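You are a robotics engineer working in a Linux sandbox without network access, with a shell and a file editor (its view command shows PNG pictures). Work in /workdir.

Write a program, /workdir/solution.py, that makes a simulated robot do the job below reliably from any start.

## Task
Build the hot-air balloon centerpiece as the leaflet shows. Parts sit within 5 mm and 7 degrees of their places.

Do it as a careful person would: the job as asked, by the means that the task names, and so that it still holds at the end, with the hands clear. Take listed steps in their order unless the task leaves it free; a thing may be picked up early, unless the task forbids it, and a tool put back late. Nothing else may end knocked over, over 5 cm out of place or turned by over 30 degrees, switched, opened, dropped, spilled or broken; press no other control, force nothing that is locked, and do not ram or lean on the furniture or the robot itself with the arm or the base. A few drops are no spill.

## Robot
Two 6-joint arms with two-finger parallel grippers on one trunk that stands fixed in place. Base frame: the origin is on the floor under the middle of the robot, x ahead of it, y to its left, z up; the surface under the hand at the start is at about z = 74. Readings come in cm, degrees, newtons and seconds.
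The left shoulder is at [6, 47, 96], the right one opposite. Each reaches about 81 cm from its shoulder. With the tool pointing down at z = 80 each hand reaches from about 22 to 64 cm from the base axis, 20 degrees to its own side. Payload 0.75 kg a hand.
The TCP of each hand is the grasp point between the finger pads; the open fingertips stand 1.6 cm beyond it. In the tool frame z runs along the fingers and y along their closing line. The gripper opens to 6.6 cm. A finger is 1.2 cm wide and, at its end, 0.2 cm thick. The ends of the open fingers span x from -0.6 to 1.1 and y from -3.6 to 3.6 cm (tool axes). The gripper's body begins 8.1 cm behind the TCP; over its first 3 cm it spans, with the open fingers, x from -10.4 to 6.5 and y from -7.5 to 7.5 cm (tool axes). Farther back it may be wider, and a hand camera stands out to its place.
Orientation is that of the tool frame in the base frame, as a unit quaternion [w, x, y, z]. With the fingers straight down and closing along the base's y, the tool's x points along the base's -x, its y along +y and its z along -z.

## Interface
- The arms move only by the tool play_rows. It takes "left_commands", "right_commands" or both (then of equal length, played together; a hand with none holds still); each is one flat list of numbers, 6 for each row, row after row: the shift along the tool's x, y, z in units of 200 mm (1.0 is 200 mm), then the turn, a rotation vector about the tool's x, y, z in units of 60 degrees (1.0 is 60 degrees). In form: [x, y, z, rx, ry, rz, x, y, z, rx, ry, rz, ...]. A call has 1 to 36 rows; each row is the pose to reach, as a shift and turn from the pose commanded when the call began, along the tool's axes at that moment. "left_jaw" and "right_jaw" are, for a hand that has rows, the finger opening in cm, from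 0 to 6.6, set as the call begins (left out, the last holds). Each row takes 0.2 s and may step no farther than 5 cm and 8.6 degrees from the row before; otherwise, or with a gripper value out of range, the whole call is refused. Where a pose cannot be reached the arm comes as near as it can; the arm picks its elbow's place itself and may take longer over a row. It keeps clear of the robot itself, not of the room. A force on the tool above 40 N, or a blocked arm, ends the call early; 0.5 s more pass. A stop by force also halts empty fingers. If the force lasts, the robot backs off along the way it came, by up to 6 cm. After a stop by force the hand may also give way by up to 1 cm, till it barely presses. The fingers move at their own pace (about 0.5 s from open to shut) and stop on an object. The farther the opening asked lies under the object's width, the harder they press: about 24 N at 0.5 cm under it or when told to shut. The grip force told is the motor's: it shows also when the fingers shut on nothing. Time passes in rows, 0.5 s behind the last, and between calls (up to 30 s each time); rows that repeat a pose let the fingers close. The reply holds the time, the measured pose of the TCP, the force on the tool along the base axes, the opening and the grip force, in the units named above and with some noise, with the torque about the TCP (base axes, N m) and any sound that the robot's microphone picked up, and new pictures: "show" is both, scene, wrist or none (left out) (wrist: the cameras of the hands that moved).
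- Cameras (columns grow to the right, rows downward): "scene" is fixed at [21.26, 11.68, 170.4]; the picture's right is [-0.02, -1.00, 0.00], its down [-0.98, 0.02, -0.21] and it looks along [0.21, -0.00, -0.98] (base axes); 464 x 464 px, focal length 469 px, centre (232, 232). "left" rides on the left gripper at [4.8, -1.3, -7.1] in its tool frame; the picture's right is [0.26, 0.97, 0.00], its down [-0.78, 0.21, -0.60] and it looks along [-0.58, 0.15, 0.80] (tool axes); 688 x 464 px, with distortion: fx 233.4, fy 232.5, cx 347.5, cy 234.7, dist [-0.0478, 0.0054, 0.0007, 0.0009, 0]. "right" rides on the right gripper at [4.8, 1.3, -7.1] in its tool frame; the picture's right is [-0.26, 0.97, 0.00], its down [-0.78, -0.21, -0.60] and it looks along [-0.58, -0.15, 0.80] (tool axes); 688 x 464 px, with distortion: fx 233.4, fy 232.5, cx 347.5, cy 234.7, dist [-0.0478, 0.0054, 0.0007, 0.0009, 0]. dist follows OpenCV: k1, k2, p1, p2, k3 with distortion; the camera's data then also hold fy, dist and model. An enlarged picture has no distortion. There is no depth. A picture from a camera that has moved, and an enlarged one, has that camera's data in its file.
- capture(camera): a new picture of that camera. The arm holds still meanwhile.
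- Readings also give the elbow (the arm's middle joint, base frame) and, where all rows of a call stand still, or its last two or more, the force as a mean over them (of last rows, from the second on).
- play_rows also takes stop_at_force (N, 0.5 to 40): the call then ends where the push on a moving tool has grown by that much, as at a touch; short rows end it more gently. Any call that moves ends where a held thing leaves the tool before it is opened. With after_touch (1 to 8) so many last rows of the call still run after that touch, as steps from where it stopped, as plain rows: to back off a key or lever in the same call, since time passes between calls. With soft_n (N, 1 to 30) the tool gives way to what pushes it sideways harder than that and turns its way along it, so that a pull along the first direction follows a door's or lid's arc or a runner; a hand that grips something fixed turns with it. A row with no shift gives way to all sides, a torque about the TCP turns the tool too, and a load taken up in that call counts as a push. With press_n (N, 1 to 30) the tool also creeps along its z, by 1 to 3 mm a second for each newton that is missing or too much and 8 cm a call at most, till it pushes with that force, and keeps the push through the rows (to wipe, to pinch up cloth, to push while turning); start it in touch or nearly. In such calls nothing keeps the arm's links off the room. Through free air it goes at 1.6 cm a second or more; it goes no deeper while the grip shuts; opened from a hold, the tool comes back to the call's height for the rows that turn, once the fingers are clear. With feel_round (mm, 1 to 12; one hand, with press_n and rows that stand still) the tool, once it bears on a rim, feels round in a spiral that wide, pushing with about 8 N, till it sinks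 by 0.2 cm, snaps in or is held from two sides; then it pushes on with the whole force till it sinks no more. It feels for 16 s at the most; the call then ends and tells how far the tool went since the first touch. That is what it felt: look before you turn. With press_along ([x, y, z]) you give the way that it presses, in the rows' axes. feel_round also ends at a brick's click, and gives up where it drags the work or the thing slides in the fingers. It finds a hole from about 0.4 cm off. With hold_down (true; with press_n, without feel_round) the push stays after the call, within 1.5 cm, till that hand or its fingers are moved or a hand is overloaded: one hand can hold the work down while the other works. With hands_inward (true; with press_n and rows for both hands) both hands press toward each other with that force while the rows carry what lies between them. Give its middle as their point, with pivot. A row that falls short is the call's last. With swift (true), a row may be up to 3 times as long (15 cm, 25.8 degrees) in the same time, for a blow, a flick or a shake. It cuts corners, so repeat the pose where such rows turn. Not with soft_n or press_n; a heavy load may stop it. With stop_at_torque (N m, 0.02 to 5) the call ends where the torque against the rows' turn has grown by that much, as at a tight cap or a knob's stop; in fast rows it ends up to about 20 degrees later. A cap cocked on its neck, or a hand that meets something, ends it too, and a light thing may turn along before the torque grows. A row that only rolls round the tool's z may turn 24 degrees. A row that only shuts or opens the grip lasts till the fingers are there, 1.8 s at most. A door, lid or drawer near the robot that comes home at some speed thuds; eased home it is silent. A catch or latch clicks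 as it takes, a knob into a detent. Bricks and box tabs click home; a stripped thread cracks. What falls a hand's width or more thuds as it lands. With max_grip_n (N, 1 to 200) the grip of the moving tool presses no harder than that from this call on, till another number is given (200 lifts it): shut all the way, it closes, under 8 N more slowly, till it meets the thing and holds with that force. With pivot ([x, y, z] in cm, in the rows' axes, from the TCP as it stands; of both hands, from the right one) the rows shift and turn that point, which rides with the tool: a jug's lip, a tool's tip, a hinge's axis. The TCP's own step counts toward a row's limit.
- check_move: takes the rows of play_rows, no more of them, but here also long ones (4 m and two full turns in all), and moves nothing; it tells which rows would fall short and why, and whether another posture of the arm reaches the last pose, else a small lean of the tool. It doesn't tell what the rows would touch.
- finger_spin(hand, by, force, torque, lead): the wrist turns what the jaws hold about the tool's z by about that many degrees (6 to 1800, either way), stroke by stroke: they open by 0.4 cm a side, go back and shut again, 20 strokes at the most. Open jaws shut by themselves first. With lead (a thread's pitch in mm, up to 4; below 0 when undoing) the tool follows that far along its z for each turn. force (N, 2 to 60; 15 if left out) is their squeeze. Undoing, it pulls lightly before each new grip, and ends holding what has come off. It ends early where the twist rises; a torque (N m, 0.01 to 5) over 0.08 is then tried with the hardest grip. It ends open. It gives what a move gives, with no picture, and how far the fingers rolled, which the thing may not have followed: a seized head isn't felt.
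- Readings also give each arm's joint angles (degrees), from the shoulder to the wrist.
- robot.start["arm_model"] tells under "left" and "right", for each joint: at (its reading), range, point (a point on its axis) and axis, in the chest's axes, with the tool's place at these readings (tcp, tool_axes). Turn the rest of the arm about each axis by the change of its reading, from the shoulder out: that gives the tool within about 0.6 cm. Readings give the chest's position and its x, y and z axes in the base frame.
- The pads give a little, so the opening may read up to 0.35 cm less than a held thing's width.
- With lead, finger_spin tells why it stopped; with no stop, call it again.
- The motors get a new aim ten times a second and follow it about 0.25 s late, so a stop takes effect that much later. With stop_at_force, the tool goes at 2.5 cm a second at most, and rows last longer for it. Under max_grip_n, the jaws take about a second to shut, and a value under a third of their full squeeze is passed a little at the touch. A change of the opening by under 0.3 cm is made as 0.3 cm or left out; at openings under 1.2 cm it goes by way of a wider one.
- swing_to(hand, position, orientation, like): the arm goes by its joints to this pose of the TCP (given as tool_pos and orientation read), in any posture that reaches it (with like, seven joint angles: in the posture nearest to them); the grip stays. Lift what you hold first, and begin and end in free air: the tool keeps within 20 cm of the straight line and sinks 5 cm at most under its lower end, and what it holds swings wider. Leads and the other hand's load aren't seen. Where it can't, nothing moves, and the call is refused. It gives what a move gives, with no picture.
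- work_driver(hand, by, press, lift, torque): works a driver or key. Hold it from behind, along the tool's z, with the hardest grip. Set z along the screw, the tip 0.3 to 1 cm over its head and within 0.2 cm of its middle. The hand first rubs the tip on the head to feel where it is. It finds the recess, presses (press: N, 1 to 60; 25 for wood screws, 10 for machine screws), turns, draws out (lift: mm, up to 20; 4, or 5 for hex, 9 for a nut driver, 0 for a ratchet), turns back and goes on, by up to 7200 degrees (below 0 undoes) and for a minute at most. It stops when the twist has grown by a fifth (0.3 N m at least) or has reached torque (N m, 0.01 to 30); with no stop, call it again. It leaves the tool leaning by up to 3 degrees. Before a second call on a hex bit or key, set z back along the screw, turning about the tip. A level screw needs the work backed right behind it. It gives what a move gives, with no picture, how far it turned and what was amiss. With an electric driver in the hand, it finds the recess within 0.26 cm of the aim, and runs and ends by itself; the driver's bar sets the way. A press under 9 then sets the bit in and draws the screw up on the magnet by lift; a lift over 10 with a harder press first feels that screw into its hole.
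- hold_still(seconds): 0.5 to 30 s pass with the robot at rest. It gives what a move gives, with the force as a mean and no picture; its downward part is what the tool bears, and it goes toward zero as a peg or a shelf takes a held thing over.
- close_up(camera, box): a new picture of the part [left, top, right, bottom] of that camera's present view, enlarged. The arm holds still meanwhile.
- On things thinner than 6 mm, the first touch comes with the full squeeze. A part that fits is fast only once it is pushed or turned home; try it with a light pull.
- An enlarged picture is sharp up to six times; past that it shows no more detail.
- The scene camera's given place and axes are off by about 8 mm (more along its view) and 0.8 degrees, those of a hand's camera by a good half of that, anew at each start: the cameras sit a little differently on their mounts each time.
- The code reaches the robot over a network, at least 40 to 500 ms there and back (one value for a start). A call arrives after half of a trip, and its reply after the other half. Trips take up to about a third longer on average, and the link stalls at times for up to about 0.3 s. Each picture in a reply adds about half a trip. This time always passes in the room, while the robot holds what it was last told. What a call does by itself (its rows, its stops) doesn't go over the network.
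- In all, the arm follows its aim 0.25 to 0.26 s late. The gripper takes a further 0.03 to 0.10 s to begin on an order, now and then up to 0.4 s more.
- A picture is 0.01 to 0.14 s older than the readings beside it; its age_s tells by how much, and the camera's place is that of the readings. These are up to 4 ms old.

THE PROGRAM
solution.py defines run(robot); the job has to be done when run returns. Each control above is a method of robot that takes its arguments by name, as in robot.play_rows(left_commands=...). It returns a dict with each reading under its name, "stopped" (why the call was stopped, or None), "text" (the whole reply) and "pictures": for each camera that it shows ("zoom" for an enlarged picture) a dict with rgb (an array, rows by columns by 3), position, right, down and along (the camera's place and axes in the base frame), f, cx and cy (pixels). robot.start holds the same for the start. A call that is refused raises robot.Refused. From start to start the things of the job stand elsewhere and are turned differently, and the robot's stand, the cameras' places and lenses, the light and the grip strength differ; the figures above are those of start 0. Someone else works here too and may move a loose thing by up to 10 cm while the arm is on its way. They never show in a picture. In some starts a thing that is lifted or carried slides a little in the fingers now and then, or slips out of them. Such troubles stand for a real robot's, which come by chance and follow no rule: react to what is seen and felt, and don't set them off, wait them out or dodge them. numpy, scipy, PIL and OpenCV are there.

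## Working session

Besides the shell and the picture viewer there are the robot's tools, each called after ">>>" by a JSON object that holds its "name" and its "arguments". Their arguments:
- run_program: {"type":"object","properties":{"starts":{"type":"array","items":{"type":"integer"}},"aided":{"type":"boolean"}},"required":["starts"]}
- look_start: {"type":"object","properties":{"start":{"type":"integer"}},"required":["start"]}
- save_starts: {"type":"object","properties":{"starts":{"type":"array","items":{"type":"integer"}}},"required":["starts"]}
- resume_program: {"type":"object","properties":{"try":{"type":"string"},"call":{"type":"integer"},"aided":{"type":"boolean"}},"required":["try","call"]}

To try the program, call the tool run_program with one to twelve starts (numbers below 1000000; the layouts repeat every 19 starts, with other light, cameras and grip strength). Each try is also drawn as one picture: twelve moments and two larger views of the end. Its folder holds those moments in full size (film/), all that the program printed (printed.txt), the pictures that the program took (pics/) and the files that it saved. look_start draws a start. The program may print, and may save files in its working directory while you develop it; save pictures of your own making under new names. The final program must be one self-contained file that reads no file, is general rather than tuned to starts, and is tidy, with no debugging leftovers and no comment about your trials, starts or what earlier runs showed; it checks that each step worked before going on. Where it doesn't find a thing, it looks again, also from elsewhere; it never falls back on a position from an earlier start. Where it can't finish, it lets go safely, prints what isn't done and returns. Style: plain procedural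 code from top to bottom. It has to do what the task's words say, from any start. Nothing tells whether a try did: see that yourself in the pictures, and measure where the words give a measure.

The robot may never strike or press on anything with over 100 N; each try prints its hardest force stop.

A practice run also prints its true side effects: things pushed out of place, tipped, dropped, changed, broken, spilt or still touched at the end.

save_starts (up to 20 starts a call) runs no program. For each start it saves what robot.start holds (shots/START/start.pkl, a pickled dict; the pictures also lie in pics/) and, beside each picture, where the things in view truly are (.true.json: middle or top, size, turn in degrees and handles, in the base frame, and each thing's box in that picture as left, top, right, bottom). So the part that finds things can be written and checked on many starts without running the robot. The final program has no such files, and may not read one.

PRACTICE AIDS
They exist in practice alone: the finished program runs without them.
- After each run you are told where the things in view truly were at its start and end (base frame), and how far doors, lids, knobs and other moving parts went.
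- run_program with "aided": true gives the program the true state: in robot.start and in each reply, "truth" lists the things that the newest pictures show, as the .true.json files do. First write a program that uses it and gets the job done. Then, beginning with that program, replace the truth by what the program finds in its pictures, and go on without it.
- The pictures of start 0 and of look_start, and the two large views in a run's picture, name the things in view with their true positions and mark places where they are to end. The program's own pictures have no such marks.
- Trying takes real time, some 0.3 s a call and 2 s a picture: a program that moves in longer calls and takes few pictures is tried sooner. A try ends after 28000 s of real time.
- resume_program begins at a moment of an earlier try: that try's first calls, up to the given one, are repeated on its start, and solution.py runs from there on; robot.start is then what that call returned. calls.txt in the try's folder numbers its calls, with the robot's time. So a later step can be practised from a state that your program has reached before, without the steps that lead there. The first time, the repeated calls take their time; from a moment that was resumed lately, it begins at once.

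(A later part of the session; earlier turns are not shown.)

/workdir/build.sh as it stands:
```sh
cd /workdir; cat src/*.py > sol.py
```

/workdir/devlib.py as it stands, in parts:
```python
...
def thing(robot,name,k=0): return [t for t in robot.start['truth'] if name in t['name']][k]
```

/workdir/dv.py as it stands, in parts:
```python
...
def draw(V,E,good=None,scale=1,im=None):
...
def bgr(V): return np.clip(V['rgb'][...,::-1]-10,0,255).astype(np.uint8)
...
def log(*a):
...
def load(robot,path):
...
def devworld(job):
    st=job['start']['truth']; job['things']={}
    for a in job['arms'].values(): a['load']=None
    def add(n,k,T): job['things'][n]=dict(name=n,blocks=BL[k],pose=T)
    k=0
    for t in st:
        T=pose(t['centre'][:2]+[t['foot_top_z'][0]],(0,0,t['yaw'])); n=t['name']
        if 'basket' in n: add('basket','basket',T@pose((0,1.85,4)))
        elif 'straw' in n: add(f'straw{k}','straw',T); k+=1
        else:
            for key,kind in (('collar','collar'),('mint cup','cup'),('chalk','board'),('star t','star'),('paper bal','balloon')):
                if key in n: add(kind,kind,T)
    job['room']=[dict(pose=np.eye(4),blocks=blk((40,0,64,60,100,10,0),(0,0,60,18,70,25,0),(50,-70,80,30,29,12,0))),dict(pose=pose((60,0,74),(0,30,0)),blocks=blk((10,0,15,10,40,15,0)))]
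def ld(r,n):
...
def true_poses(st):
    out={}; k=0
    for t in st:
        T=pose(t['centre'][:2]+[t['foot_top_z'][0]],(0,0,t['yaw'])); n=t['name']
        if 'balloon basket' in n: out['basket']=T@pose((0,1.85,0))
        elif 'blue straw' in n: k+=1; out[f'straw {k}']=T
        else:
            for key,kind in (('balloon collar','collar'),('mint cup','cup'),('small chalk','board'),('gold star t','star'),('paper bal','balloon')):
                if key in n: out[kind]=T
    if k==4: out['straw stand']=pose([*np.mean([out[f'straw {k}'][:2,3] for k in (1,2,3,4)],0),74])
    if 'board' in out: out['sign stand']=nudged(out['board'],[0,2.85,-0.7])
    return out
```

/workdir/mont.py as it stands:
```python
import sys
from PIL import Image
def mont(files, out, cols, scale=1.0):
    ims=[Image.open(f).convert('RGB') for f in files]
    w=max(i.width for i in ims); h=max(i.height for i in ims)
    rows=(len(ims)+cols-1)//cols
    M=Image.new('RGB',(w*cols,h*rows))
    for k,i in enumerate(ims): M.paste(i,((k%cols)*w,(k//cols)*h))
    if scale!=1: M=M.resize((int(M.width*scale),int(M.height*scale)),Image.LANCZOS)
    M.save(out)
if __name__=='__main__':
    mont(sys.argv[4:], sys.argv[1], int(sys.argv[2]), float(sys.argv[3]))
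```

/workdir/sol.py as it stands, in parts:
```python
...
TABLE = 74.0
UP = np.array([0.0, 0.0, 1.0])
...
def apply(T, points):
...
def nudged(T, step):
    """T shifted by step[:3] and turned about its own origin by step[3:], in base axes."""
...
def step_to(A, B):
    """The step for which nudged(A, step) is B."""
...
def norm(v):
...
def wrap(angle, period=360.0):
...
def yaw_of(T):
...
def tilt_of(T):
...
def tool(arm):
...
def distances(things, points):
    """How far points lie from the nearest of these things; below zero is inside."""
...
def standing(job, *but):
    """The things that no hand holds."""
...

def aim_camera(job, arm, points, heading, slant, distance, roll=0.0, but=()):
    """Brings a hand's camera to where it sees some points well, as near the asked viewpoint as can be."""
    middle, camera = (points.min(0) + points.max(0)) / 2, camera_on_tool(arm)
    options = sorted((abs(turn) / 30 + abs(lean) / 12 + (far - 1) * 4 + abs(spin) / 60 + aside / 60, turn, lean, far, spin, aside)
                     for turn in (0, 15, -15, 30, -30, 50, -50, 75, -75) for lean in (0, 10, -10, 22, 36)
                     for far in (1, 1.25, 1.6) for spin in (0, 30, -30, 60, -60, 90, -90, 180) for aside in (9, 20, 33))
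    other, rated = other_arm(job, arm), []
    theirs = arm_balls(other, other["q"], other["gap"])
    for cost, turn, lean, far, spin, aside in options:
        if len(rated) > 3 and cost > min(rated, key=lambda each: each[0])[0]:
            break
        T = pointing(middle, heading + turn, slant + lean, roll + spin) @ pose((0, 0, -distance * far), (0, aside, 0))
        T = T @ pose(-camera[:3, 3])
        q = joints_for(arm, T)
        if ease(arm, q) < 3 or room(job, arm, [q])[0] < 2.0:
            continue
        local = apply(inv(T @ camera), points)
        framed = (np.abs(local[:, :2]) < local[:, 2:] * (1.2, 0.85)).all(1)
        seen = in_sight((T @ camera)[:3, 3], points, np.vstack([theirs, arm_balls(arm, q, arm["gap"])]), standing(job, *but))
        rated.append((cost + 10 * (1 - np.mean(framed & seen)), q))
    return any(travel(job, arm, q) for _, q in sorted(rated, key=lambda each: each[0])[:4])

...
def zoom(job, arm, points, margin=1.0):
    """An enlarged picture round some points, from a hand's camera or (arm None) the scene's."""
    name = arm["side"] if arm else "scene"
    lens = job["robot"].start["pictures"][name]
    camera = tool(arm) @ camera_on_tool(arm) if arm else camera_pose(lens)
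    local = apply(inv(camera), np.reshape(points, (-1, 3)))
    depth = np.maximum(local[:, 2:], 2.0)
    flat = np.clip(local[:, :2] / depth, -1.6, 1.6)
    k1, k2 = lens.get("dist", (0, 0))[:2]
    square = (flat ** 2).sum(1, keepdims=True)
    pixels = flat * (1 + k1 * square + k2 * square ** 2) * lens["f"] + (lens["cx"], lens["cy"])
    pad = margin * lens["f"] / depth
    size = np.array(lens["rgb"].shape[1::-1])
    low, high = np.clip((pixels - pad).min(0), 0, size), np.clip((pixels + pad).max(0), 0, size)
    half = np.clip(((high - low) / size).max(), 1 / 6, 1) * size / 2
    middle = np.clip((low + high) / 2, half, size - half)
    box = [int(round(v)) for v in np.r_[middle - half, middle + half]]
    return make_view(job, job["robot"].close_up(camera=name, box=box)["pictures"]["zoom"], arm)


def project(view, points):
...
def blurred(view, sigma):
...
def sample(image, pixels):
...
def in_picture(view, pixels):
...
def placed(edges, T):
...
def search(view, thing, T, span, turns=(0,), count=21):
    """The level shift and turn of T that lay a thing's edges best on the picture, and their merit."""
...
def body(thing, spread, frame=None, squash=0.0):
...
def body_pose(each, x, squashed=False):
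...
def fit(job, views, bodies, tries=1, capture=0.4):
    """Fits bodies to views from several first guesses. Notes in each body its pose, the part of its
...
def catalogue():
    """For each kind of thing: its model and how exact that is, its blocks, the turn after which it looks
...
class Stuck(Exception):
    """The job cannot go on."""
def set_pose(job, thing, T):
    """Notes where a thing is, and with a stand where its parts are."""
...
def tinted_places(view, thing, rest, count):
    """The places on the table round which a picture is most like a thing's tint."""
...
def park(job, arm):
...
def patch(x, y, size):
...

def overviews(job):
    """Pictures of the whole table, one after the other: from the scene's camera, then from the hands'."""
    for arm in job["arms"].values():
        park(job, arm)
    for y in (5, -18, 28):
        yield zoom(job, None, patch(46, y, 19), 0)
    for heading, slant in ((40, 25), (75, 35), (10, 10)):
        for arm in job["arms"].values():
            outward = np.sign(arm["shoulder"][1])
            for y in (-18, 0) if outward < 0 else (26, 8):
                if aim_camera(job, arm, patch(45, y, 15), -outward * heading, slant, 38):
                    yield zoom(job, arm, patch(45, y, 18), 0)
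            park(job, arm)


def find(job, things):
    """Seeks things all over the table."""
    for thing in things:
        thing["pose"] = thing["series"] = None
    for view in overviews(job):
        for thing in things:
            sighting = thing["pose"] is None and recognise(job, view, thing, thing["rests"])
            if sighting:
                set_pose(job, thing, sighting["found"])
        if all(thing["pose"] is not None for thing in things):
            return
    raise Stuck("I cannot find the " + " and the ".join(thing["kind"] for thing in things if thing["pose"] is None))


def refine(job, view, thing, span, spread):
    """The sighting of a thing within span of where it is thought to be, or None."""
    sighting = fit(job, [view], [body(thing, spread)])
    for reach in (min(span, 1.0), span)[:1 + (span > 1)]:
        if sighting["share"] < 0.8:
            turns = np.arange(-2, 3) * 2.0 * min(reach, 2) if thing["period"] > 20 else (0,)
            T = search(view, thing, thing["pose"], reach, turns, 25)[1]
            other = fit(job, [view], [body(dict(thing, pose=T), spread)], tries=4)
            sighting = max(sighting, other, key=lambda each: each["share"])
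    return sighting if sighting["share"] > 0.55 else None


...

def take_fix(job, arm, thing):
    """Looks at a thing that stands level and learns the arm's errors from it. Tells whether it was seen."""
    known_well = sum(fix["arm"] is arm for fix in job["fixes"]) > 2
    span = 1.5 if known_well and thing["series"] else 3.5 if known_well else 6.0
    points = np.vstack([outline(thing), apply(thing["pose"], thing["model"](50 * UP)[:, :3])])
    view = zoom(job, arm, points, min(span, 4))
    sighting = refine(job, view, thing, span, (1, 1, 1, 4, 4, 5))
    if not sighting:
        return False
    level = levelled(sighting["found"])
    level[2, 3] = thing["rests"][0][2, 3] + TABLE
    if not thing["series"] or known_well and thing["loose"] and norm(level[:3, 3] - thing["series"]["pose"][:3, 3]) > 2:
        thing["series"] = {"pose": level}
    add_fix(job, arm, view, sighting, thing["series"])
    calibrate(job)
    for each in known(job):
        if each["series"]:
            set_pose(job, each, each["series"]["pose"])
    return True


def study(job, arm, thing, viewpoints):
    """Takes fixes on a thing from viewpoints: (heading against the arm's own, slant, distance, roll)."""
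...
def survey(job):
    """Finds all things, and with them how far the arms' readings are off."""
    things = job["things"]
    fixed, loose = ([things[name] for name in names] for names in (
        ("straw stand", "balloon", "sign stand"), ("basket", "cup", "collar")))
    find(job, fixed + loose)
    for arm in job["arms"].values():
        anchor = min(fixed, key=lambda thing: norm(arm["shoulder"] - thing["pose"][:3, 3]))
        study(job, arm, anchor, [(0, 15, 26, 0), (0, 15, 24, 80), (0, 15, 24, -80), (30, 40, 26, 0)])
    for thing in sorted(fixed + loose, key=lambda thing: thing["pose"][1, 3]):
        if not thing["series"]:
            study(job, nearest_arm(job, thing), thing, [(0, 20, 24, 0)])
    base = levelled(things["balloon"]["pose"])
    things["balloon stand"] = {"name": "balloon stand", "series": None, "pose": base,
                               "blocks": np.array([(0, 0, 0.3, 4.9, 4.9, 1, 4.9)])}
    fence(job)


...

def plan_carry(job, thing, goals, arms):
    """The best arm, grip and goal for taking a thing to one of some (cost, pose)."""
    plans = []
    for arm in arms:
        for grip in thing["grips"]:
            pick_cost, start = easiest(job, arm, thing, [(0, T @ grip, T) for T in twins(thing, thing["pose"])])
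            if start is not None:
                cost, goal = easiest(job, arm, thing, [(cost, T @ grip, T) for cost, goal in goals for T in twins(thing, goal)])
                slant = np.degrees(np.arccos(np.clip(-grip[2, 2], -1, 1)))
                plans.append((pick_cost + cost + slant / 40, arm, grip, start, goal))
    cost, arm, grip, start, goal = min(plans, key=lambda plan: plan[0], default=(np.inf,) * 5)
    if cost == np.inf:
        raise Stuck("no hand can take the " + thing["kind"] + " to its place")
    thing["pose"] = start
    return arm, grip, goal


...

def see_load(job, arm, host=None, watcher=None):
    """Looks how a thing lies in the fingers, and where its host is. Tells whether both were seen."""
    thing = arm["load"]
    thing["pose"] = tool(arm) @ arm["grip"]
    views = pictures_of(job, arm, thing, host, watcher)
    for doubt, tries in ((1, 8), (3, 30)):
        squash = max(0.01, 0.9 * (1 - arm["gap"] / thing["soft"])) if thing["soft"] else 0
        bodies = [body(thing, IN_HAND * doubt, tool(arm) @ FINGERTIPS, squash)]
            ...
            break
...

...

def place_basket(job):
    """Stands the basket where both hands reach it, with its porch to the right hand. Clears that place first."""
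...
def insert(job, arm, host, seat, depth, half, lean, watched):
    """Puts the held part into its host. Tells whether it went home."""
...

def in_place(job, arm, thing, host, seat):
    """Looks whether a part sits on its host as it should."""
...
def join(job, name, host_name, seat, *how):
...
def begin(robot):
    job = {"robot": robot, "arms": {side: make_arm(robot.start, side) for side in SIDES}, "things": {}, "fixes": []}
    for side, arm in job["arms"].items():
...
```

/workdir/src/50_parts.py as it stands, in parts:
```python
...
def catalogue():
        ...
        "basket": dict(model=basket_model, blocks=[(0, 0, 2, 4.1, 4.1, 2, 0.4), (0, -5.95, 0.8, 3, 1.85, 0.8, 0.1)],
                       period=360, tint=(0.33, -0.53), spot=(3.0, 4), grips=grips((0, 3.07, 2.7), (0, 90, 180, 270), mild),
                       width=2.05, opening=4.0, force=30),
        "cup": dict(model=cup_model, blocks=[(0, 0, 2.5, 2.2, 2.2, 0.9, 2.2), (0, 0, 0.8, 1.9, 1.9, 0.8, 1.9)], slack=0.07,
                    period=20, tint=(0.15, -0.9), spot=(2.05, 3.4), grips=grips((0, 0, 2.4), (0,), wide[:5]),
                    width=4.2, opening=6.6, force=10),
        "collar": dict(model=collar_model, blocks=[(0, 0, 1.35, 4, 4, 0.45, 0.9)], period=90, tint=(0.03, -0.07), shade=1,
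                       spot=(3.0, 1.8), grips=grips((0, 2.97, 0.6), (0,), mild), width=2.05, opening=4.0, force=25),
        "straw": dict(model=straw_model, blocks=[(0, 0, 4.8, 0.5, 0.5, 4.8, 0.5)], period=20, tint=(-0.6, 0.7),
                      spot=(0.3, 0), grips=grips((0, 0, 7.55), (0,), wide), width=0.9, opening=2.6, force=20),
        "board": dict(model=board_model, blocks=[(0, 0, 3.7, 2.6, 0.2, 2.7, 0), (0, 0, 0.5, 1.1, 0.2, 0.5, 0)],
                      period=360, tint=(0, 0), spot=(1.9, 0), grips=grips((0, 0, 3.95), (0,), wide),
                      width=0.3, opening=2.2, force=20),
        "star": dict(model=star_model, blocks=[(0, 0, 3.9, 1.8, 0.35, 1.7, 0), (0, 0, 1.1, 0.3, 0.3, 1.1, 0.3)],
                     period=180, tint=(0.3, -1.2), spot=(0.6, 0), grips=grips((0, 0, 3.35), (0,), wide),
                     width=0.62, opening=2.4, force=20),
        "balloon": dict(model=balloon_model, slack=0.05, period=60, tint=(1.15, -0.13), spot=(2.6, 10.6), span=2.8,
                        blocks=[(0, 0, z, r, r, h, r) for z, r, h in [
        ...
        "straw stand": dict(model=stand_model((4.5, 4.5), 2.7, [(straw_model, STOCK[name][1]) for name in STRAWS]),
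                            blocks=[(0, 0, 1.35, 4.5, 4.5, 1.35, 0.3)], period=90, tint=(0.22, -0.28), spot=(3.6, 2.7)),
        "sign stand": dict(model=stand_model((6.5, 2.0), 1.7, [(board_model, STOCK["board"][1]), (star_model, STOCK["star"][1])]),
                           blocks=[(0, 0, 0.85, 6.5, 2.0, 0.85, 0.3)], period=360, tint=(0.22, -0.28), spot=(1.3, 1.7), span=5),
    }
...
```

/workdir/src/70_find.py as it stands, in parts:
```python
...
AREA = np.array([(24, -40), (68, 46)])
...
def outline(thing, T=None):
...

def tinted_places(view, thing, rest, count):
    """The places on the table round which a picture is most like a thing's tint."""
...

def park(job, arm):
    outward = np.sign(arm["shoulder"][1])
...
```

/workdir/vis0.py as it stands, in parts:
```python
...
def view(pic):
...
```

View /workdir/start0/pics/000_scene.png

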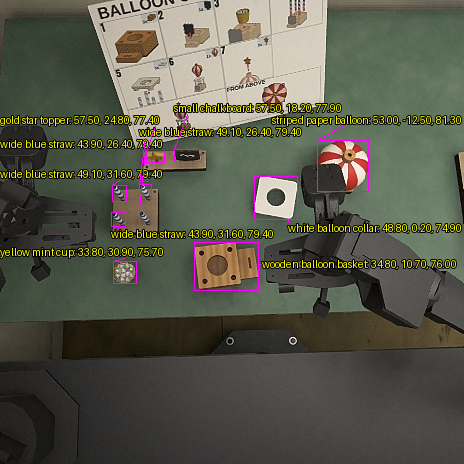

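```bash
cd /workdir && sh build.sh && cat > tmp/f2.py <<'EOF'
import sys,time; sys.path.insert(0,'/workdir')
from dv import *
K=catalogue(); job=dict(things={})
for s,n in [(19,'straw stand'),(20,'straw stand'),(22,'straw stand'),(24,'straw stand'),(27,'straw stand'),(28,'straw stand'),(19,'cup'),(23,'cup'),(26,'cup'),(22,'sign stand')]:
    Vs=[ld(f'018_start{s}',k) for k in (1,2,3)]; TP=true_poses(pickle.load(open(f'runs/018_start{s}/parked.job','rb'))['start']['truth'])
    th=dict(K[n],name=n)
    for V in Vs[1:]:
        P=tinted_places(V,th,np.eye(4),4)
        print(s,n,TP[n][:2,3],[np.round(p[:2]-TP[n][:2,3],1).tolist() for p in P],end=' ')
        m,T=search(V,th,TP[n],2.5,(0,),21)
        V['drift']=np.abs(np.r_[V['pose'][:3,2],.5,.5,.5])
        f=fit(job,[V],[body(dict(th,pose=T),(0.5,0.5,0.05,0.05,0.05,4))],capture=0.6)
        print('merit %.2f'%m,step_to(TP[n],T)[:2],'share %.2f view %.2f'%(f['share'],f['in view']))
EOF
python3 tmp/f2.py
```

```text
19 straw stand [46.5 29. ] [[8.0, -41.5], [-10.0, -18.8], [15.2, -10.2], [-15.8, -16.8]] merit 0.34 [1.25 0.25] share 0.88 view 0.40
19 straw stand [46.5 29. ] [[0.2, -1.8], [-10.0, -18.8], [15.2, -4.5], [0.0, 3.5]] merit 0.77 [1.25 0.25] share 0.88 view 1.00
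20 straw stand [41.5 24. ] [[-1.5, -0.2], [7.0, -5.0], [3.8, 0.0], [12.5, -8.5]] merit 0.79 [0.5 0.5] share 0.80 view 1.00
20 straw stand [41.5 24. ] [[-1.5, 0.0], [7.0, -5.0], [3.8, 0.0], [12.5, -8.5]] merit 0.80 [0.5 0.5] share 0.83 view 1.00
22 straw stand [46.5 29. ] [[-4.0, -16.5], [-1.0, -0.5], [0.2, -14.2], [8.0, -4.5]] merit 0.46 [1.  0.5] share 0.80 view 0.54
22 straw stand [46.5 29. ] [[-0.8, 0.8], [-4.2, -16.5], [4.2, -0.2], [0.2, -14.2]] merit 0.84 [1.   0.75] share 0.87 view 1.00
24 straw stand [41.5 24. ] [[-0.8, 1.8], [4.2, 0.5], [7.8, -4.0], [-5.8, -19.2]] merit 0.78 [1.  1.5] share 0.89 view 0.96
24 straw stand [41.5 24. ] [[-0.8, 1.8], [4.2, 0.5], [7.8, -3.8], [14.8, -7.2]] merit 0.82 [1.  1.5] share 0.89 view 1.00
27 straw stand [46.5 29. ] [[7.5, -39.5], [7.8, -9.8], [0.5, 1.2], [13.2, -8.8]] merit 0.31 [1.5  1.25] share 0.90 view 0.36
27 straw stand [46.5 29. ] [[0.5, -1.0], [0.5, 4.2], [8.5, -4.2], [13.5, -3.5]] merit 0.81 [1.5  1.25] share 0.89 view 1.00
28 straw stand [41.5 24. ] [[-1.8, -2.0], [-7.0, -18.8], [5.8, -5.2], [-2.2, 3.5]] merit 0.51 [-1.25  0.25] share 0.88 view 0.62
28 straw stand [41.5 24. ] [[-1.8, -2.0], [-2.2, 3.2], [5.8, -5.2], [4.2, -1.5]] merit 0.84 [-1.    0.25] share 0.88 view 1.00
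19 cup [33.8 30.9] [[2.2, -18.4], [2.7, -23.2], [6.0, -23.2], [-9.8, -14.6]] merit 0.27 [1.25 0.  ] share 0.70 view 0.83
19 cup [33.8 30.9] [[27.7, -5.6], [24.0, -5.4], [2.2, -18.4], [-9.8, 6.9]] merit 0.45 [1.25 0.25] share 0.61 view 1.00
23 cup [47.8  0.3] [[6.7, 18.7], [3.0, 19.0], [-14.0, 7.0], [-9.5, 7.7]] merit 0.33 [ 0. -1.] share 0.59 view 1.00
23 cup [47.8  0.3] [[6.7, 18.7], [3.0, 19.0], [-14.0, 7.0], [-9.3, 7.7]] merit 0.34 [ 0. -1.] share 0.61 view 1.00
26 cup [49.8  5.6] [[-2.5, 15.2], [-3.3, 19.6], [0.7, 20.4], [-1.8, 9.9]] merit 0.29 [0.25 0.  ] share 0.54 view 1.00
26 cup [49.8  5.6] [[10.0, 24.4], [6.5, 24.6], [-2.5, 15.2], [-3.3, 19.6]] merit 0.31 [0. 0.] share 0.62 view 1.00
22 sign stand [57.5  21.05] [[-17.0, -6.1], [-11.8, -9.3], [-33.5, -12.3], [-9.8, 6.4]] merit 0.75 [1.25 0.75] share 0.90 view 0.87
22 sign stand [57.5  21.05] [[-17.0, -6.1], [-11.5, -9.0], [-9.8, 11.7], [-33.5, -8.3]] merit 0.86 [1.25 0.75] share 0.90 view 1.00
```

```bash
cd /workdir && python3 mont.py tmp/a.png 4 0.85 runs/018_start19/v03*.png runs/018_start22/v03*.png runs/018_start23/v02*.png runs/018_start26/v02*.png runs/018_start20/v02*.png runs/018_start24/v02*.png runs/018_start27/v02*.png runs/018_start28/v02*.png
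```

```text
(no output)
```

View /workdir/tmp/a.png

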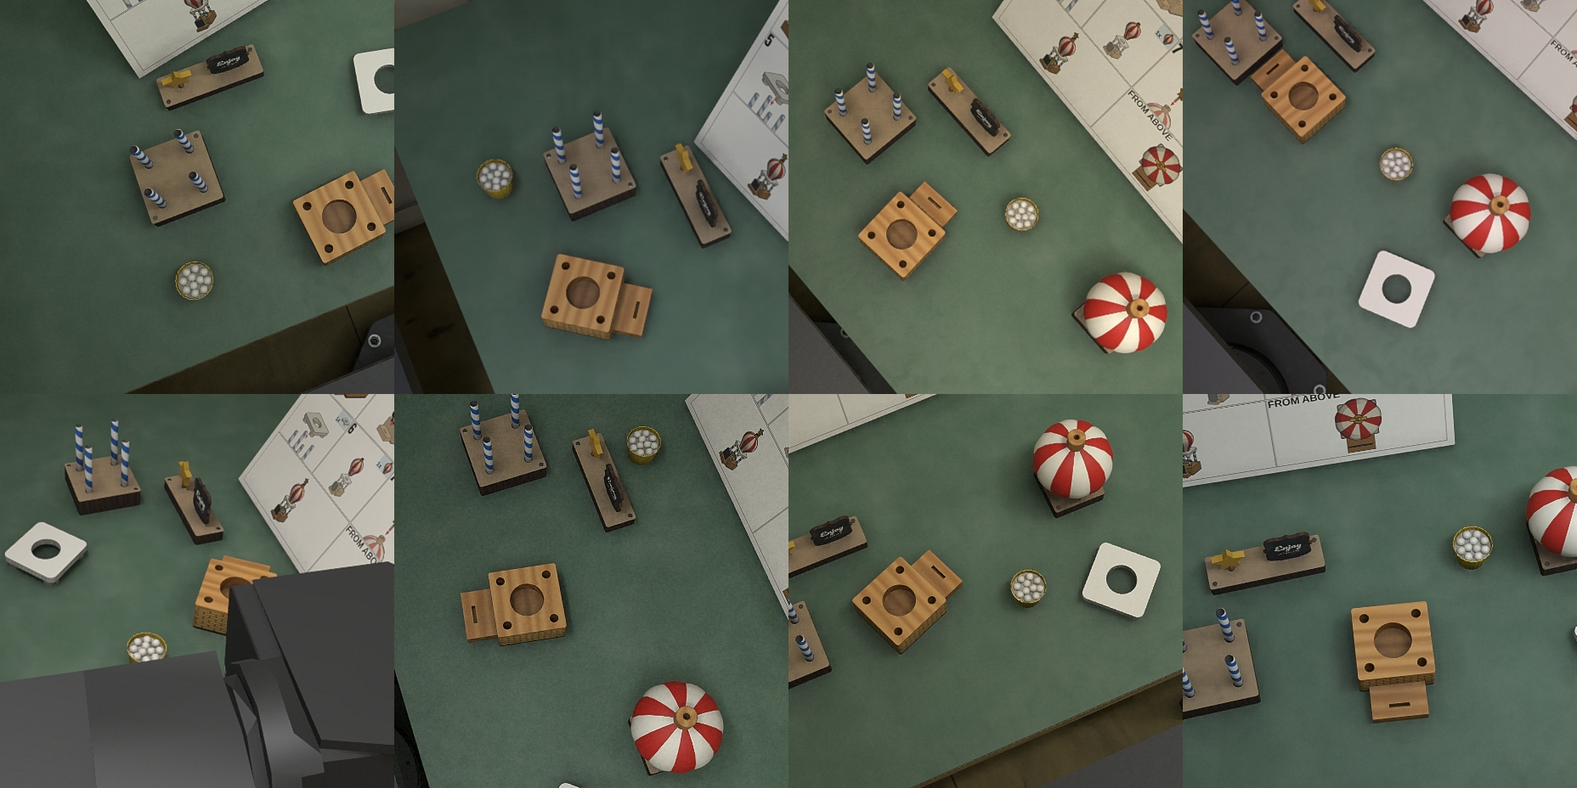

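```bash
cd /workdir && python3 - <<'EOF'
import re
p='src/70_find.py'; s=open(p).read()
a=s.index('def tinted_places'); b=s.index('def park')
new='''def tinted_places(job, view, thing, rest):
    """The free places on the table round which a picture has a thing's tint, and has it no farther out."""
    inner, outer, height = thing["spot"]
    xs, ys = (np.arange(low, high, 0.25) for low, high in AREA.T)
    grid = np.dstack([*np.meshgrid(xs, ys), np.full((len(ys), len(xs)), TABLE + apply(rest, height * UP)[2])])
    pixels = project(view, grid)
    colour = np.log(sample(blurred(view, 0.7), pixels))
    off = norm(colour[..., ::2] - colour[..., 1:2] - thing["tint"]) / (0.15 + 0.3 * norm(thing["tint"]))
    lighter = colour[..., 1] - np.median(colour[..., 1])
    like = np.exp(-off ** 2) * in_picture(view, pixels) * np.clip(1 + 2 * thing["shade"] * lighter - abs(thing["shade"]), 0, 1)
    apart = np.hypot(*np.meshgrid(np.arange(-32, 33), np.arange(-32, 33))) * 0.25
    inside, outside = (np.exp(-((apart - radius) / 0.5) ** 2) for radius in (inner, outer))
    like = cv2.filter2D(like, -1, inside / inside.sum() - outside / outside.sum())
    peaks = (like == cv2.dilate(like, np.ones((17, 17)))) & (like > 0.05)
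    places = np.c_[grid[peaks][np.argsort(-like[peaks]), :2], np.full(peaks.sum(), TABLE)]
    return places[distances(standing(job), places + UP) > 0][:7]


def recognise(job, arm, view, thing):
    """Seeks a thing at rest anywhere in a picture, and takes a closer look at what is like it."""
    spread, drift = (0.5, 0.5, 0.05, 0.05, 0.05, 4), np.abs(np.r_[view["pose"][:3, 2], 0.5, 0.5, 0.5])
    for rest in thing["rests"]:
        period = thing["period"] if rest[2, 2] > 0.9 else 360
        turns = np.arange(0, period, 6.0) if period > 20 else (0,)
        for place in tinted_places(job, view, thing, rest):
            guess = dict(thing, pose=search(view, thing, nudged(rest, place), thing["span"], turns, 15)[1])
            sighting = fit(job, [dict(view, drift=drift)], [body(guess, spread)], capture=0.6)
            if sighting["share"] > 0.45 and sighting["in view"] > 0.3:
                guess["pose"] = sighting["found"]
                closer = dict(zoom(job, arm, outline(guess), 3), drift=drift)
                sighting = fit(job, [closer], [body(guess, spread)], tries=3)
                if sighting["share"] > 0.66 and sighting["in view"] > 0.6:
                    return sighting["found"]
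    return None


'''
s=s[:a]+new+s[b:]
open(p,'w').write(s)
p='src/50_parts.py'; s=open(p).read()
for o,n in [('spot=(3.0, 4)','spot=(3.0, 6.5, 4)'),('tint=(0.15, -0.9), spot=(2.05, 3.4)','tint=(0.03, -0.07), shade=1, spot=(1.0, 3.0, 3.2)'),('spot=(3.0, 1.8)','spot=(3.0, 6.0, 1.8)'),
 ('spot=(0.3, 0)','spot=(0.3, 2.0, 0)'),('spot=(1.9, 0)','spot=(1.9, 4.0, 0)'),('spot=(0.6, 0)','spot=(0.6, 2.6, 0)'),('spot=(2.6, 10.6)','spot=(3.0, 7.0, 10)'),
 ('spot=(3.6, 2.7)','spot=(3.4, 7.0, 2.7), span=2.5'),('spot=(1.3, 1.7), span=5','spot=(1.3, 7.0, 1.7), span=4.5')]:
    assert o in s,o; s=s.replace(o,n)
open(p,'w').write(s)
EOF
sh build.sh; cat > tmp/f2.py <<'EOF'
import sys,time; sys.path.insert(0,'/workdir')
from dv import *
K=catalogue()
for s in range(19,29):
    job=dict(things={},arms={})
    Vs=[ld(f'018_start{s}',k) for k in (1,2,3)]; TP=true_poses(pickle.load(open(f'runs/018_start{s}/parked.job','rb'))['start']['truth']); line=''
    for n in ('basket','balloon','collar','straw stand','sign stand','cup'):
        th=dict(K[n],name=n); line+=f' | {n[:4]}'; got=None
        for V in Vs:
            P=tinted_places(job,V,th,th['rests'][0]); hit='   -    '
            for k,p in enumerate(P):
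                if norm(p[:2]-TP[n][:2,3])<7:
                    m,T=search(V,th,nudged(th['rests'][0],p),th['span'],np.arange(0,th['period'],6.) if th['period']>20 else (0,),15)
                    f=fit(job,[dict(V,drift=np.abs(np.r_[V['pose'][:3,2],.5,.5,.5]))],[body(dict(th,pose=T),(0.5,0.5,0.05,0.05,0.05,4))],capture=0.6)
                    e=step_to(TP[n],f['found'])
                    if norm(e[:2])<3 and f['share']>0.45 and (th['period']<=20 or abs(wrap(yaw_of(f['found'])-yaw_of(TP[n]),th['period']))<5):
                        hit=f" {k}:{f['share']*100:3.0f}/{f['in view']*9:1.0f}"; got=f['found']; break
            line+=hit
        if got is not None: job['things'][n]=dict(th,pose=got)
    print(s,line)
EOF
time python3 tmp/f2.py
```

```text
19  | bask   -     0: 97/9 0: 96/8 | ball 0: 98/9 0: 98/9   -     | coll 0: 95/9 0: 95/9 1: 88/5 | stra   -     1: 88/4 0: 88/9 | sign   -     0: 80/7 0: 84/9 | cup   -     5: 70/8 1: 60/9
20  | bask 0: 58/9 0: 57/9 0: 56/9 | ball   -       -       -     | coll 0:100/6 0:100/9 0:100/9 | stra 0: 76/7 0: 80/9 0: 83/9 | sign 0: 81/9 0: 82/9 0: 84/9 | cup 0: 66/9 0: 68/9   -    
21  | bask   -     0:100/9   -     | ball 0:100/9   -       -     | coll 0: 92/6 0: 93/9   -     | stra   -       -     0: 88/9 | sign   -     0: 86/9 0: 83/8 | cup   -       -     0: 90/9
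22  | bask   -     0:100/9 0:100/9 | ball 0:100/9 0: 99/9   -     | coll 0:100/9 0:100/9   -     | stra   -     0: 83/5 0: 87/9 | sign   -     1: 91/8 1: 89/9 | cup   -     4: 83/9 0: 82/9
23  | bask   -     0:100/9 0:100/8 | ball 0: 99/9 0: 99/9   -     | coll 0:100/9   -       -     | stra   -     0: 90/9 0: 87/9 | sign 0: 80/2 0: 91/9 0: 93/9 | cup 0: 60/9 1: 58/9 0: 60/9
24  | bask 0:100/9 0:100/9 0:100/5 | ball 0: 99/9 0:100/9   -     | coll 0:100/9   -       -     | stra   -     0: 88/9 0: 89/9 | sign   -     0: 57/9 0: 89/9 | cup   -     1: 83/9 0: 87/9
25  | bask 0: 95/9 0: 95/9 0: 95/9 | ball 0: 99/9 0: 98/9   -     | coll 0: 95/9 0: 95/9   -     | stra   -       -     0: 89/9 | sign   -     0: 85/9 0: 85/9 | cup 0: 79/9 0: 77/9 0: 79/9
26  | bask   -     0:100/9 0:100/9 | ball 0: 98/9 0:100/9   -     | coll 0:100/9 0:100/9 1: 91/1 | stra   -     0: 81/8 0: 82/9 | sign   -     0: 86/7 0: 89/9 | cup 0: 54/9 0: 54/9 0: 62/9
27  | bask   -     0: 95/9 0: 95/9 | ball 0: 99/9 0: 98/9   -     | coll 0: 95/9 0: 95/9   -     | stra   -     1: 90/3 0: 89/9 | sign   -       -     0: 84/9 | cup 0: 84/9 0: 93/9   -    
28  | bask 0: 99/6 0:100/9 1:100/1 | ball 0: 99/9 0: 98/4   -     | coll 0: 90/9   -       -     | stra   -     0: 90/5 0: 88/9 | sign   -     0: 84/9 0: 83/9 | cup 0: 82/9 0: 84/9   -    
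real	1m20.735s
user	1m19.766s
sys	0m0.817s
```

```bash
cd /workdir && python3 - <<'EOF'
p='src/70_find.py'; s=open(p).read()
a=s.index('def overviews'); b=s.index('def refine')
new='''def overviews(job):
    """Pictures of the whole table, one after the other: from the scene's camera, then from the hands'."""
    for arm in job["arms"].values():
        park(job, arm)
    for y in (5, -18, 28):
        yield None, zoom(job, None, patch(46, y, 19), 0)
    for heading, slant in ((40, 25), (75, 35), (10, 10)):
        for arm in job["arms"].values():
            outward = np.sign(arm["shoulder"][1])
            for y in (-18, 0) if outward < 0 else (26, 8):
                if aim_camera(job, arm, patch(45, y, 15), -outward * heading, slant, 38):
                    yield arm, zoom(job, arm, patch(45, y, 18), 0)
            park(job, arm)


def find(job, things):
    """Seeks things all over the table."""
    for thing in things:
        thing["pose"] = thing["series"] = None
    for arm, view in overviews(job):
        for thing in things:
            T = recognise(job, arm, view, thing) if thing["pose"] is None else None
            if T is not None:
                set_pose(job, thing, T)
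        if all(thing["pose"] is not None for thing in things):
            return
    raise Stuck("I cannot find the " + " and the ".join(thing["kind"] for thing in things if thing["pose"] is None))


'''
s=s[:a]+new+s[b:]
s=s.replace('''    find(job, fixed + loose)
''','''    find(job, loose[::2] + fixed + loose[1:2])
''')
open(p,'w').write(s)
p='src/40_see.py'; s=open(p).read()
s=s.replace('lens = job["robot"].start["pictures"][name]','lens = job["lenses"][name]')
open(p,'w').write(s)
p='src/90_main.py'; s=open(p).read()
s=s.replace('''"things": {}, "fixes": []}''','''"things": {}, "fixes": [],
           "lenses": robot.start["pictures"]}''')
open(p,'w').write(s)
EOF
sh build.sh
cat > hz.py <<'EOF'
"""dev harness: traces sol's functions, saves overlays and checkpoints"""
import pickle,time,sys,os,traceback
import sol
from sol import *
from dv import true_poses,draw,bgr,grid
np.set_printoptions(precision=2,suppress=True,linewidth=220)
S=dict(calls=0,t=0,truth={},depth=0,n=0,raw=None,keep=True)
def log(*a):
    with open('log.txt','a') as f: f.write(f"{S['calls']:4d} {S['t']:6.1f} "+'  '*S['depth']+' '.join(str(x) for x in a)+'\n')
class W:
    def __init__(s,robot): s.r=robot; s.start=robot.start; s.Refused=robot.Refused; s.note(robot.start)
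    def note(s,r):
        S['t']=r.get('t',S['t'])
        if r.get('truth'): S['raw']=r['truth']
        if r.get('stopped'): log('!! STOPPED',r['stopped'])
        tx=r.get('text','')
        for l in tx.split('\n'):
            if 'sound' in l.lower() or 'heard' in l.lower(): log('!! SOUND',l[:200])
        return r
    def __getattr__(s,k):
        def f(**kw):
            S['calls']+=1
            try: return s.note(getattr(s.r,k)(**kw))
            except s.Refused as e: log('!! REFUSED',k,e); raise
        return f
KEY=dict(basket='balloon basket',cup='mint cup',collar='balloon collar',straw='blue straw',board='small chalk',star='gold star t',balloon='paper bal')
def vs_truth(thing,T):
    raw=S['raw']; k=thing.get('kind')
    if not raw or k not in KEY or T is None: return ''
    c=[t for t in raw if KEY[k] in t['name']]
    if not c: return '(no truth)'
    mid=dict(basket=(0,-1.85,2),cup=(0,0,1.7),collar=(0,0,.9),straw=(0,0,4.8),board=(0,0,3.2),star=(0,0,2.8),balloon=(0,0,6.6))[k]
    p=apply(T,mid); t=min(c,key=lambda t:norm(np.array(t['centre'])-p))
    return f"err {p-t['centre']} yaw {wrap(yaw_of(T)-t['yaw'],thing['period']) if thing['period']>20 else 0:.1f} tilt {tilt_of(T):.1f}/{t.get('tilt')}"
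def short(x):
    if isinstance(x,dict): return x.get('name') or x.get('side') or (x['thing']['name'] if 'thing' in x else '{}')
    if isinstance(x,np.ndarray):
        if x.shape==(4,4): return f"<{x[:3,3]} y{yaw_of(x):.0f} t{tilt_of(x):.0f}>"
        return str(x) if x.size<8 else f'arr{x.shape}'
    if isinstance(x,(list,tuple)): return '['+' '.join(short(y) for y in x[:3])+(' ..' if len(x)>3 else '')+']'
    if isinstance(x,float): return f'{x:.2f}'
    return str(x)
def trace(name,entry=True,extra=None):
    f=getattr(sol,name)
    def g(job,*a,**k):
        args=' '.join(short(x) for x in a)
        if entry: log('>',name,args); S['depth']+=1
        t0=time.process_time()
        try: r=f(job,*a,**k)
        finally:
            if entry: S['depth']-=1
        log('<' if entry else '=',name,'' if entry else args,'->',short(r),extra(job,a,r) if extra else '',f'[{time.process_time()-t0:.1f}s]' if time.process_time()-t0>3 else '')
        return r
    setattr(sol,name,g)
def armstate(job,a,r):
    arm=a[0]; rp=job['reply']; s=arm['side']
    return f"at {tool(arm)[:3,3]} F {rp[s+'_contact_force']} gap {arm['gap']}"
def install(keep=True):
    z=sol.zoom
    def zoom_(job,arm,*a,**k):
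        V=z(job,arm,*a,**k); S['n']+=1; V['n']=S['n']; V['cam']=arm['side'] if arm else 'scene'; V['truth']=S['raw']
        if keep: pickle.dump({k:(v if k!='rgb' else (v-10).astype(np.uint8)) for k,v in V.items() if k!='blurred'}|dict(things={n:t['pose'] for n,t in job['things'].items()},tools={s:tool(x) for s,x in job['arms'].items()}),open(f"w{V['n']:03d}.pkl",'wb'))
        return V
    sol.zoom=zoom_
    ft=sol.fit
    def fit_(job,views,bodies,*a,**k):
        r=ft(job,views,bodies,*a,**k)
        log('fit',[v.get('n') for v in views],' | '.join(f"{b['thing']['name']} sh {b['share']:.2f} vw {b['in view']:.2f} x {b['x'][:6]} {vs_truth(b['thing'],b['found'])}" for b in bodies))
        for i,V in enumerate(views):
            im=bgr(V); V2=dict(V,pose=V.get('fitted',V['pose']))
            for b in bodies:
                E=placed(b['edges'][i],body_pose(b,b['x'],True)); im=draw(V2,E,[b['share']>0.55]*len(E),im=im)
            cv2.putText(im,f"{V.get('n')} {V.get('cam')}",(4,18),0,0.6,(0,255,255),2)
            cv2.imwrite(f"v{V.get('n',0):03d}.jpg",im)
        return r
    sol.fit=fit_
    for n in ('find','study','take','pick','insert','join','shift','place_basket','survey'):
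        if hasattr(sol,n): trace(n)
    for n in ('aim_camera','plan_carry','in_place','see_load','look'):
        if hasattr(sol,n): trace(n,False)
    for n in ('travel','settle','set_jaw','let_go'): trace(n,False,armstate)
    al=sol.along
    def along_(job,arm,poses,free=True,*a,**k):
        r=al(job,arm,poses,free,*a,**k)
        if not free: log('along',short(poses[-1]),'miss',step_to(poses[-1],tool(arm)),armstate(job,[arm],r),r or '')
        return r
    sol.along=along_
    trace('take_fix',False,lambda job,a,r: f"{vs_truth(a[1],a[1]['pose'])} trust {job['fixes'][-1]['trust'] if job['fixes'] else 0:.2f}")
def save(job,name):
    models={n:t.pop('model',None) for n,t in job['things'].items()}
    pickle.dump(({k:v for k,v in job.items() if k not in ('robot',)},S['calls'],S['n']),open(name+'.job','wb'))
    for n,t in job['things'].items():
        if models[n]: t['model']=models[n]
    log('SAVED',name,'call',S['calls'])
def load(robot,path):
    job,S['calls'],S['n']=pickle.load(open(path,'rb')); job['robot']=robot; K=catalogue()
    for t in job['things'].values():
        if t.get('kind') in K: t.update({k:v for k,v in K[t['kind']].items() if k!='pose'})
    return job
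def view(run,n):
    import glob
    V=pickle.load(open(glob.glob(f'/workdir/runs/{run}*/w{n:03d}.pkl')[0],'rb')); V['rgb']=V['rgb'].astype(np.float32)+10; V['blurred']={}; return V
def guarded(f):
    try: f()
    except Exception: log(traceback.format_exc()); print(traceback.format_exc()[-600:])
EOF
cat > solution.py <<'EOF'
import sys; sys.path.insert(0,'/workdir')
from hz import *
def run(robot):
    install(); robot=W(robot)
    def go():
        job=sol.begin(robot)
        sol.survey(job); save(job,'survey')
        for a in job['arms'].values(): log(a['errors'])
        sol.place_basket(job); save(job,'placed')
        for arm in job["arms"].values():
            sol.study(job, arm, job["things"]["basket"], [(0, 15, 18, 0), (0, 10, 17, 80), (0, 10, 17, -80), (40, 35, 17, 0),(-40, 35, 17, 0), (0, 60, 17, 0)])
        for a in job['arms'].values(): log(a['errors'])
        save(job,'studied')
    guarded(go)
EOF
```

```text
(no output)
```

>>> {"name": "run_program", "arguments": {"starts": [0], "aided": true}}

```text
start 0: the program ran to its end; ended at 238 s after 87 calls; force stops 0; side effects: none; picture: runs/019_start0/film.png
truly, at the start (base frame, cm): wooden balloon basket middle [34.8, 10.7, 76.0], turned 6.0 degrees; yellow mint cup middle [33.8, 30.9, 75.7], turned 61.0 degrees; wide blue straw middle [43.9, 31.6, 79.4], turned -90.0 degrees; wide blue straw middle [49.1, 31.6, 79.4], turned -90.0 degrees; wide blue straw middle [43.9, 26.4, 79.4], turned -90.0 degrees; wide blue straw middle [49.1, 26.4, 79.4], turned -90.0 degrees; white balloon collar middle [48.8, 0.2, 74.9], turned 168.0 degrees; striped paper balloon middle [53.0, -12.5, 81.3], turned -90.0 degrees; gold star topper middle [57.5, 24.8, 77.4], turned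 -90.0 degrees; small chalkboard middle [57.5, 18.2, 77.9], turned -90.0 degrees
truly, at the end (base frame, cm): wooden balloon basket middle [31.1, -0.2, 76.0], turned -32.0 degrees; yellow mint cup middle [33.8, 30.9, 75.7], turned 61.0 degrees; wide blue straw middle [43.9, 31.6, 79.4], turned -90.0 degrees; wide blue straw middle [49.1, 31.6, 79.4], turned -90.0 degrees; wide blue straw middle [43.9, 26.4, 79.4], turned -90.0 degrees; wide blue straw middle [49.1, 26.4, 79.4], turned -90.0 degrees; white balloon collar middle [48.8, 0.2, 74.9], turned 168.0 degrees; striped paper balloon middle [53.0, -12.5, 81.3], turned -90.0 degrees; gold star topper middle [57.5, 24.8, 77.4], turned -90.0 degrees; small chalkboard middle [57.5, 18.2, 77.9], turned -90.0 degrees; leaflet middle [74.8, 11.1, 87.3], turned -78.0 degrees
```

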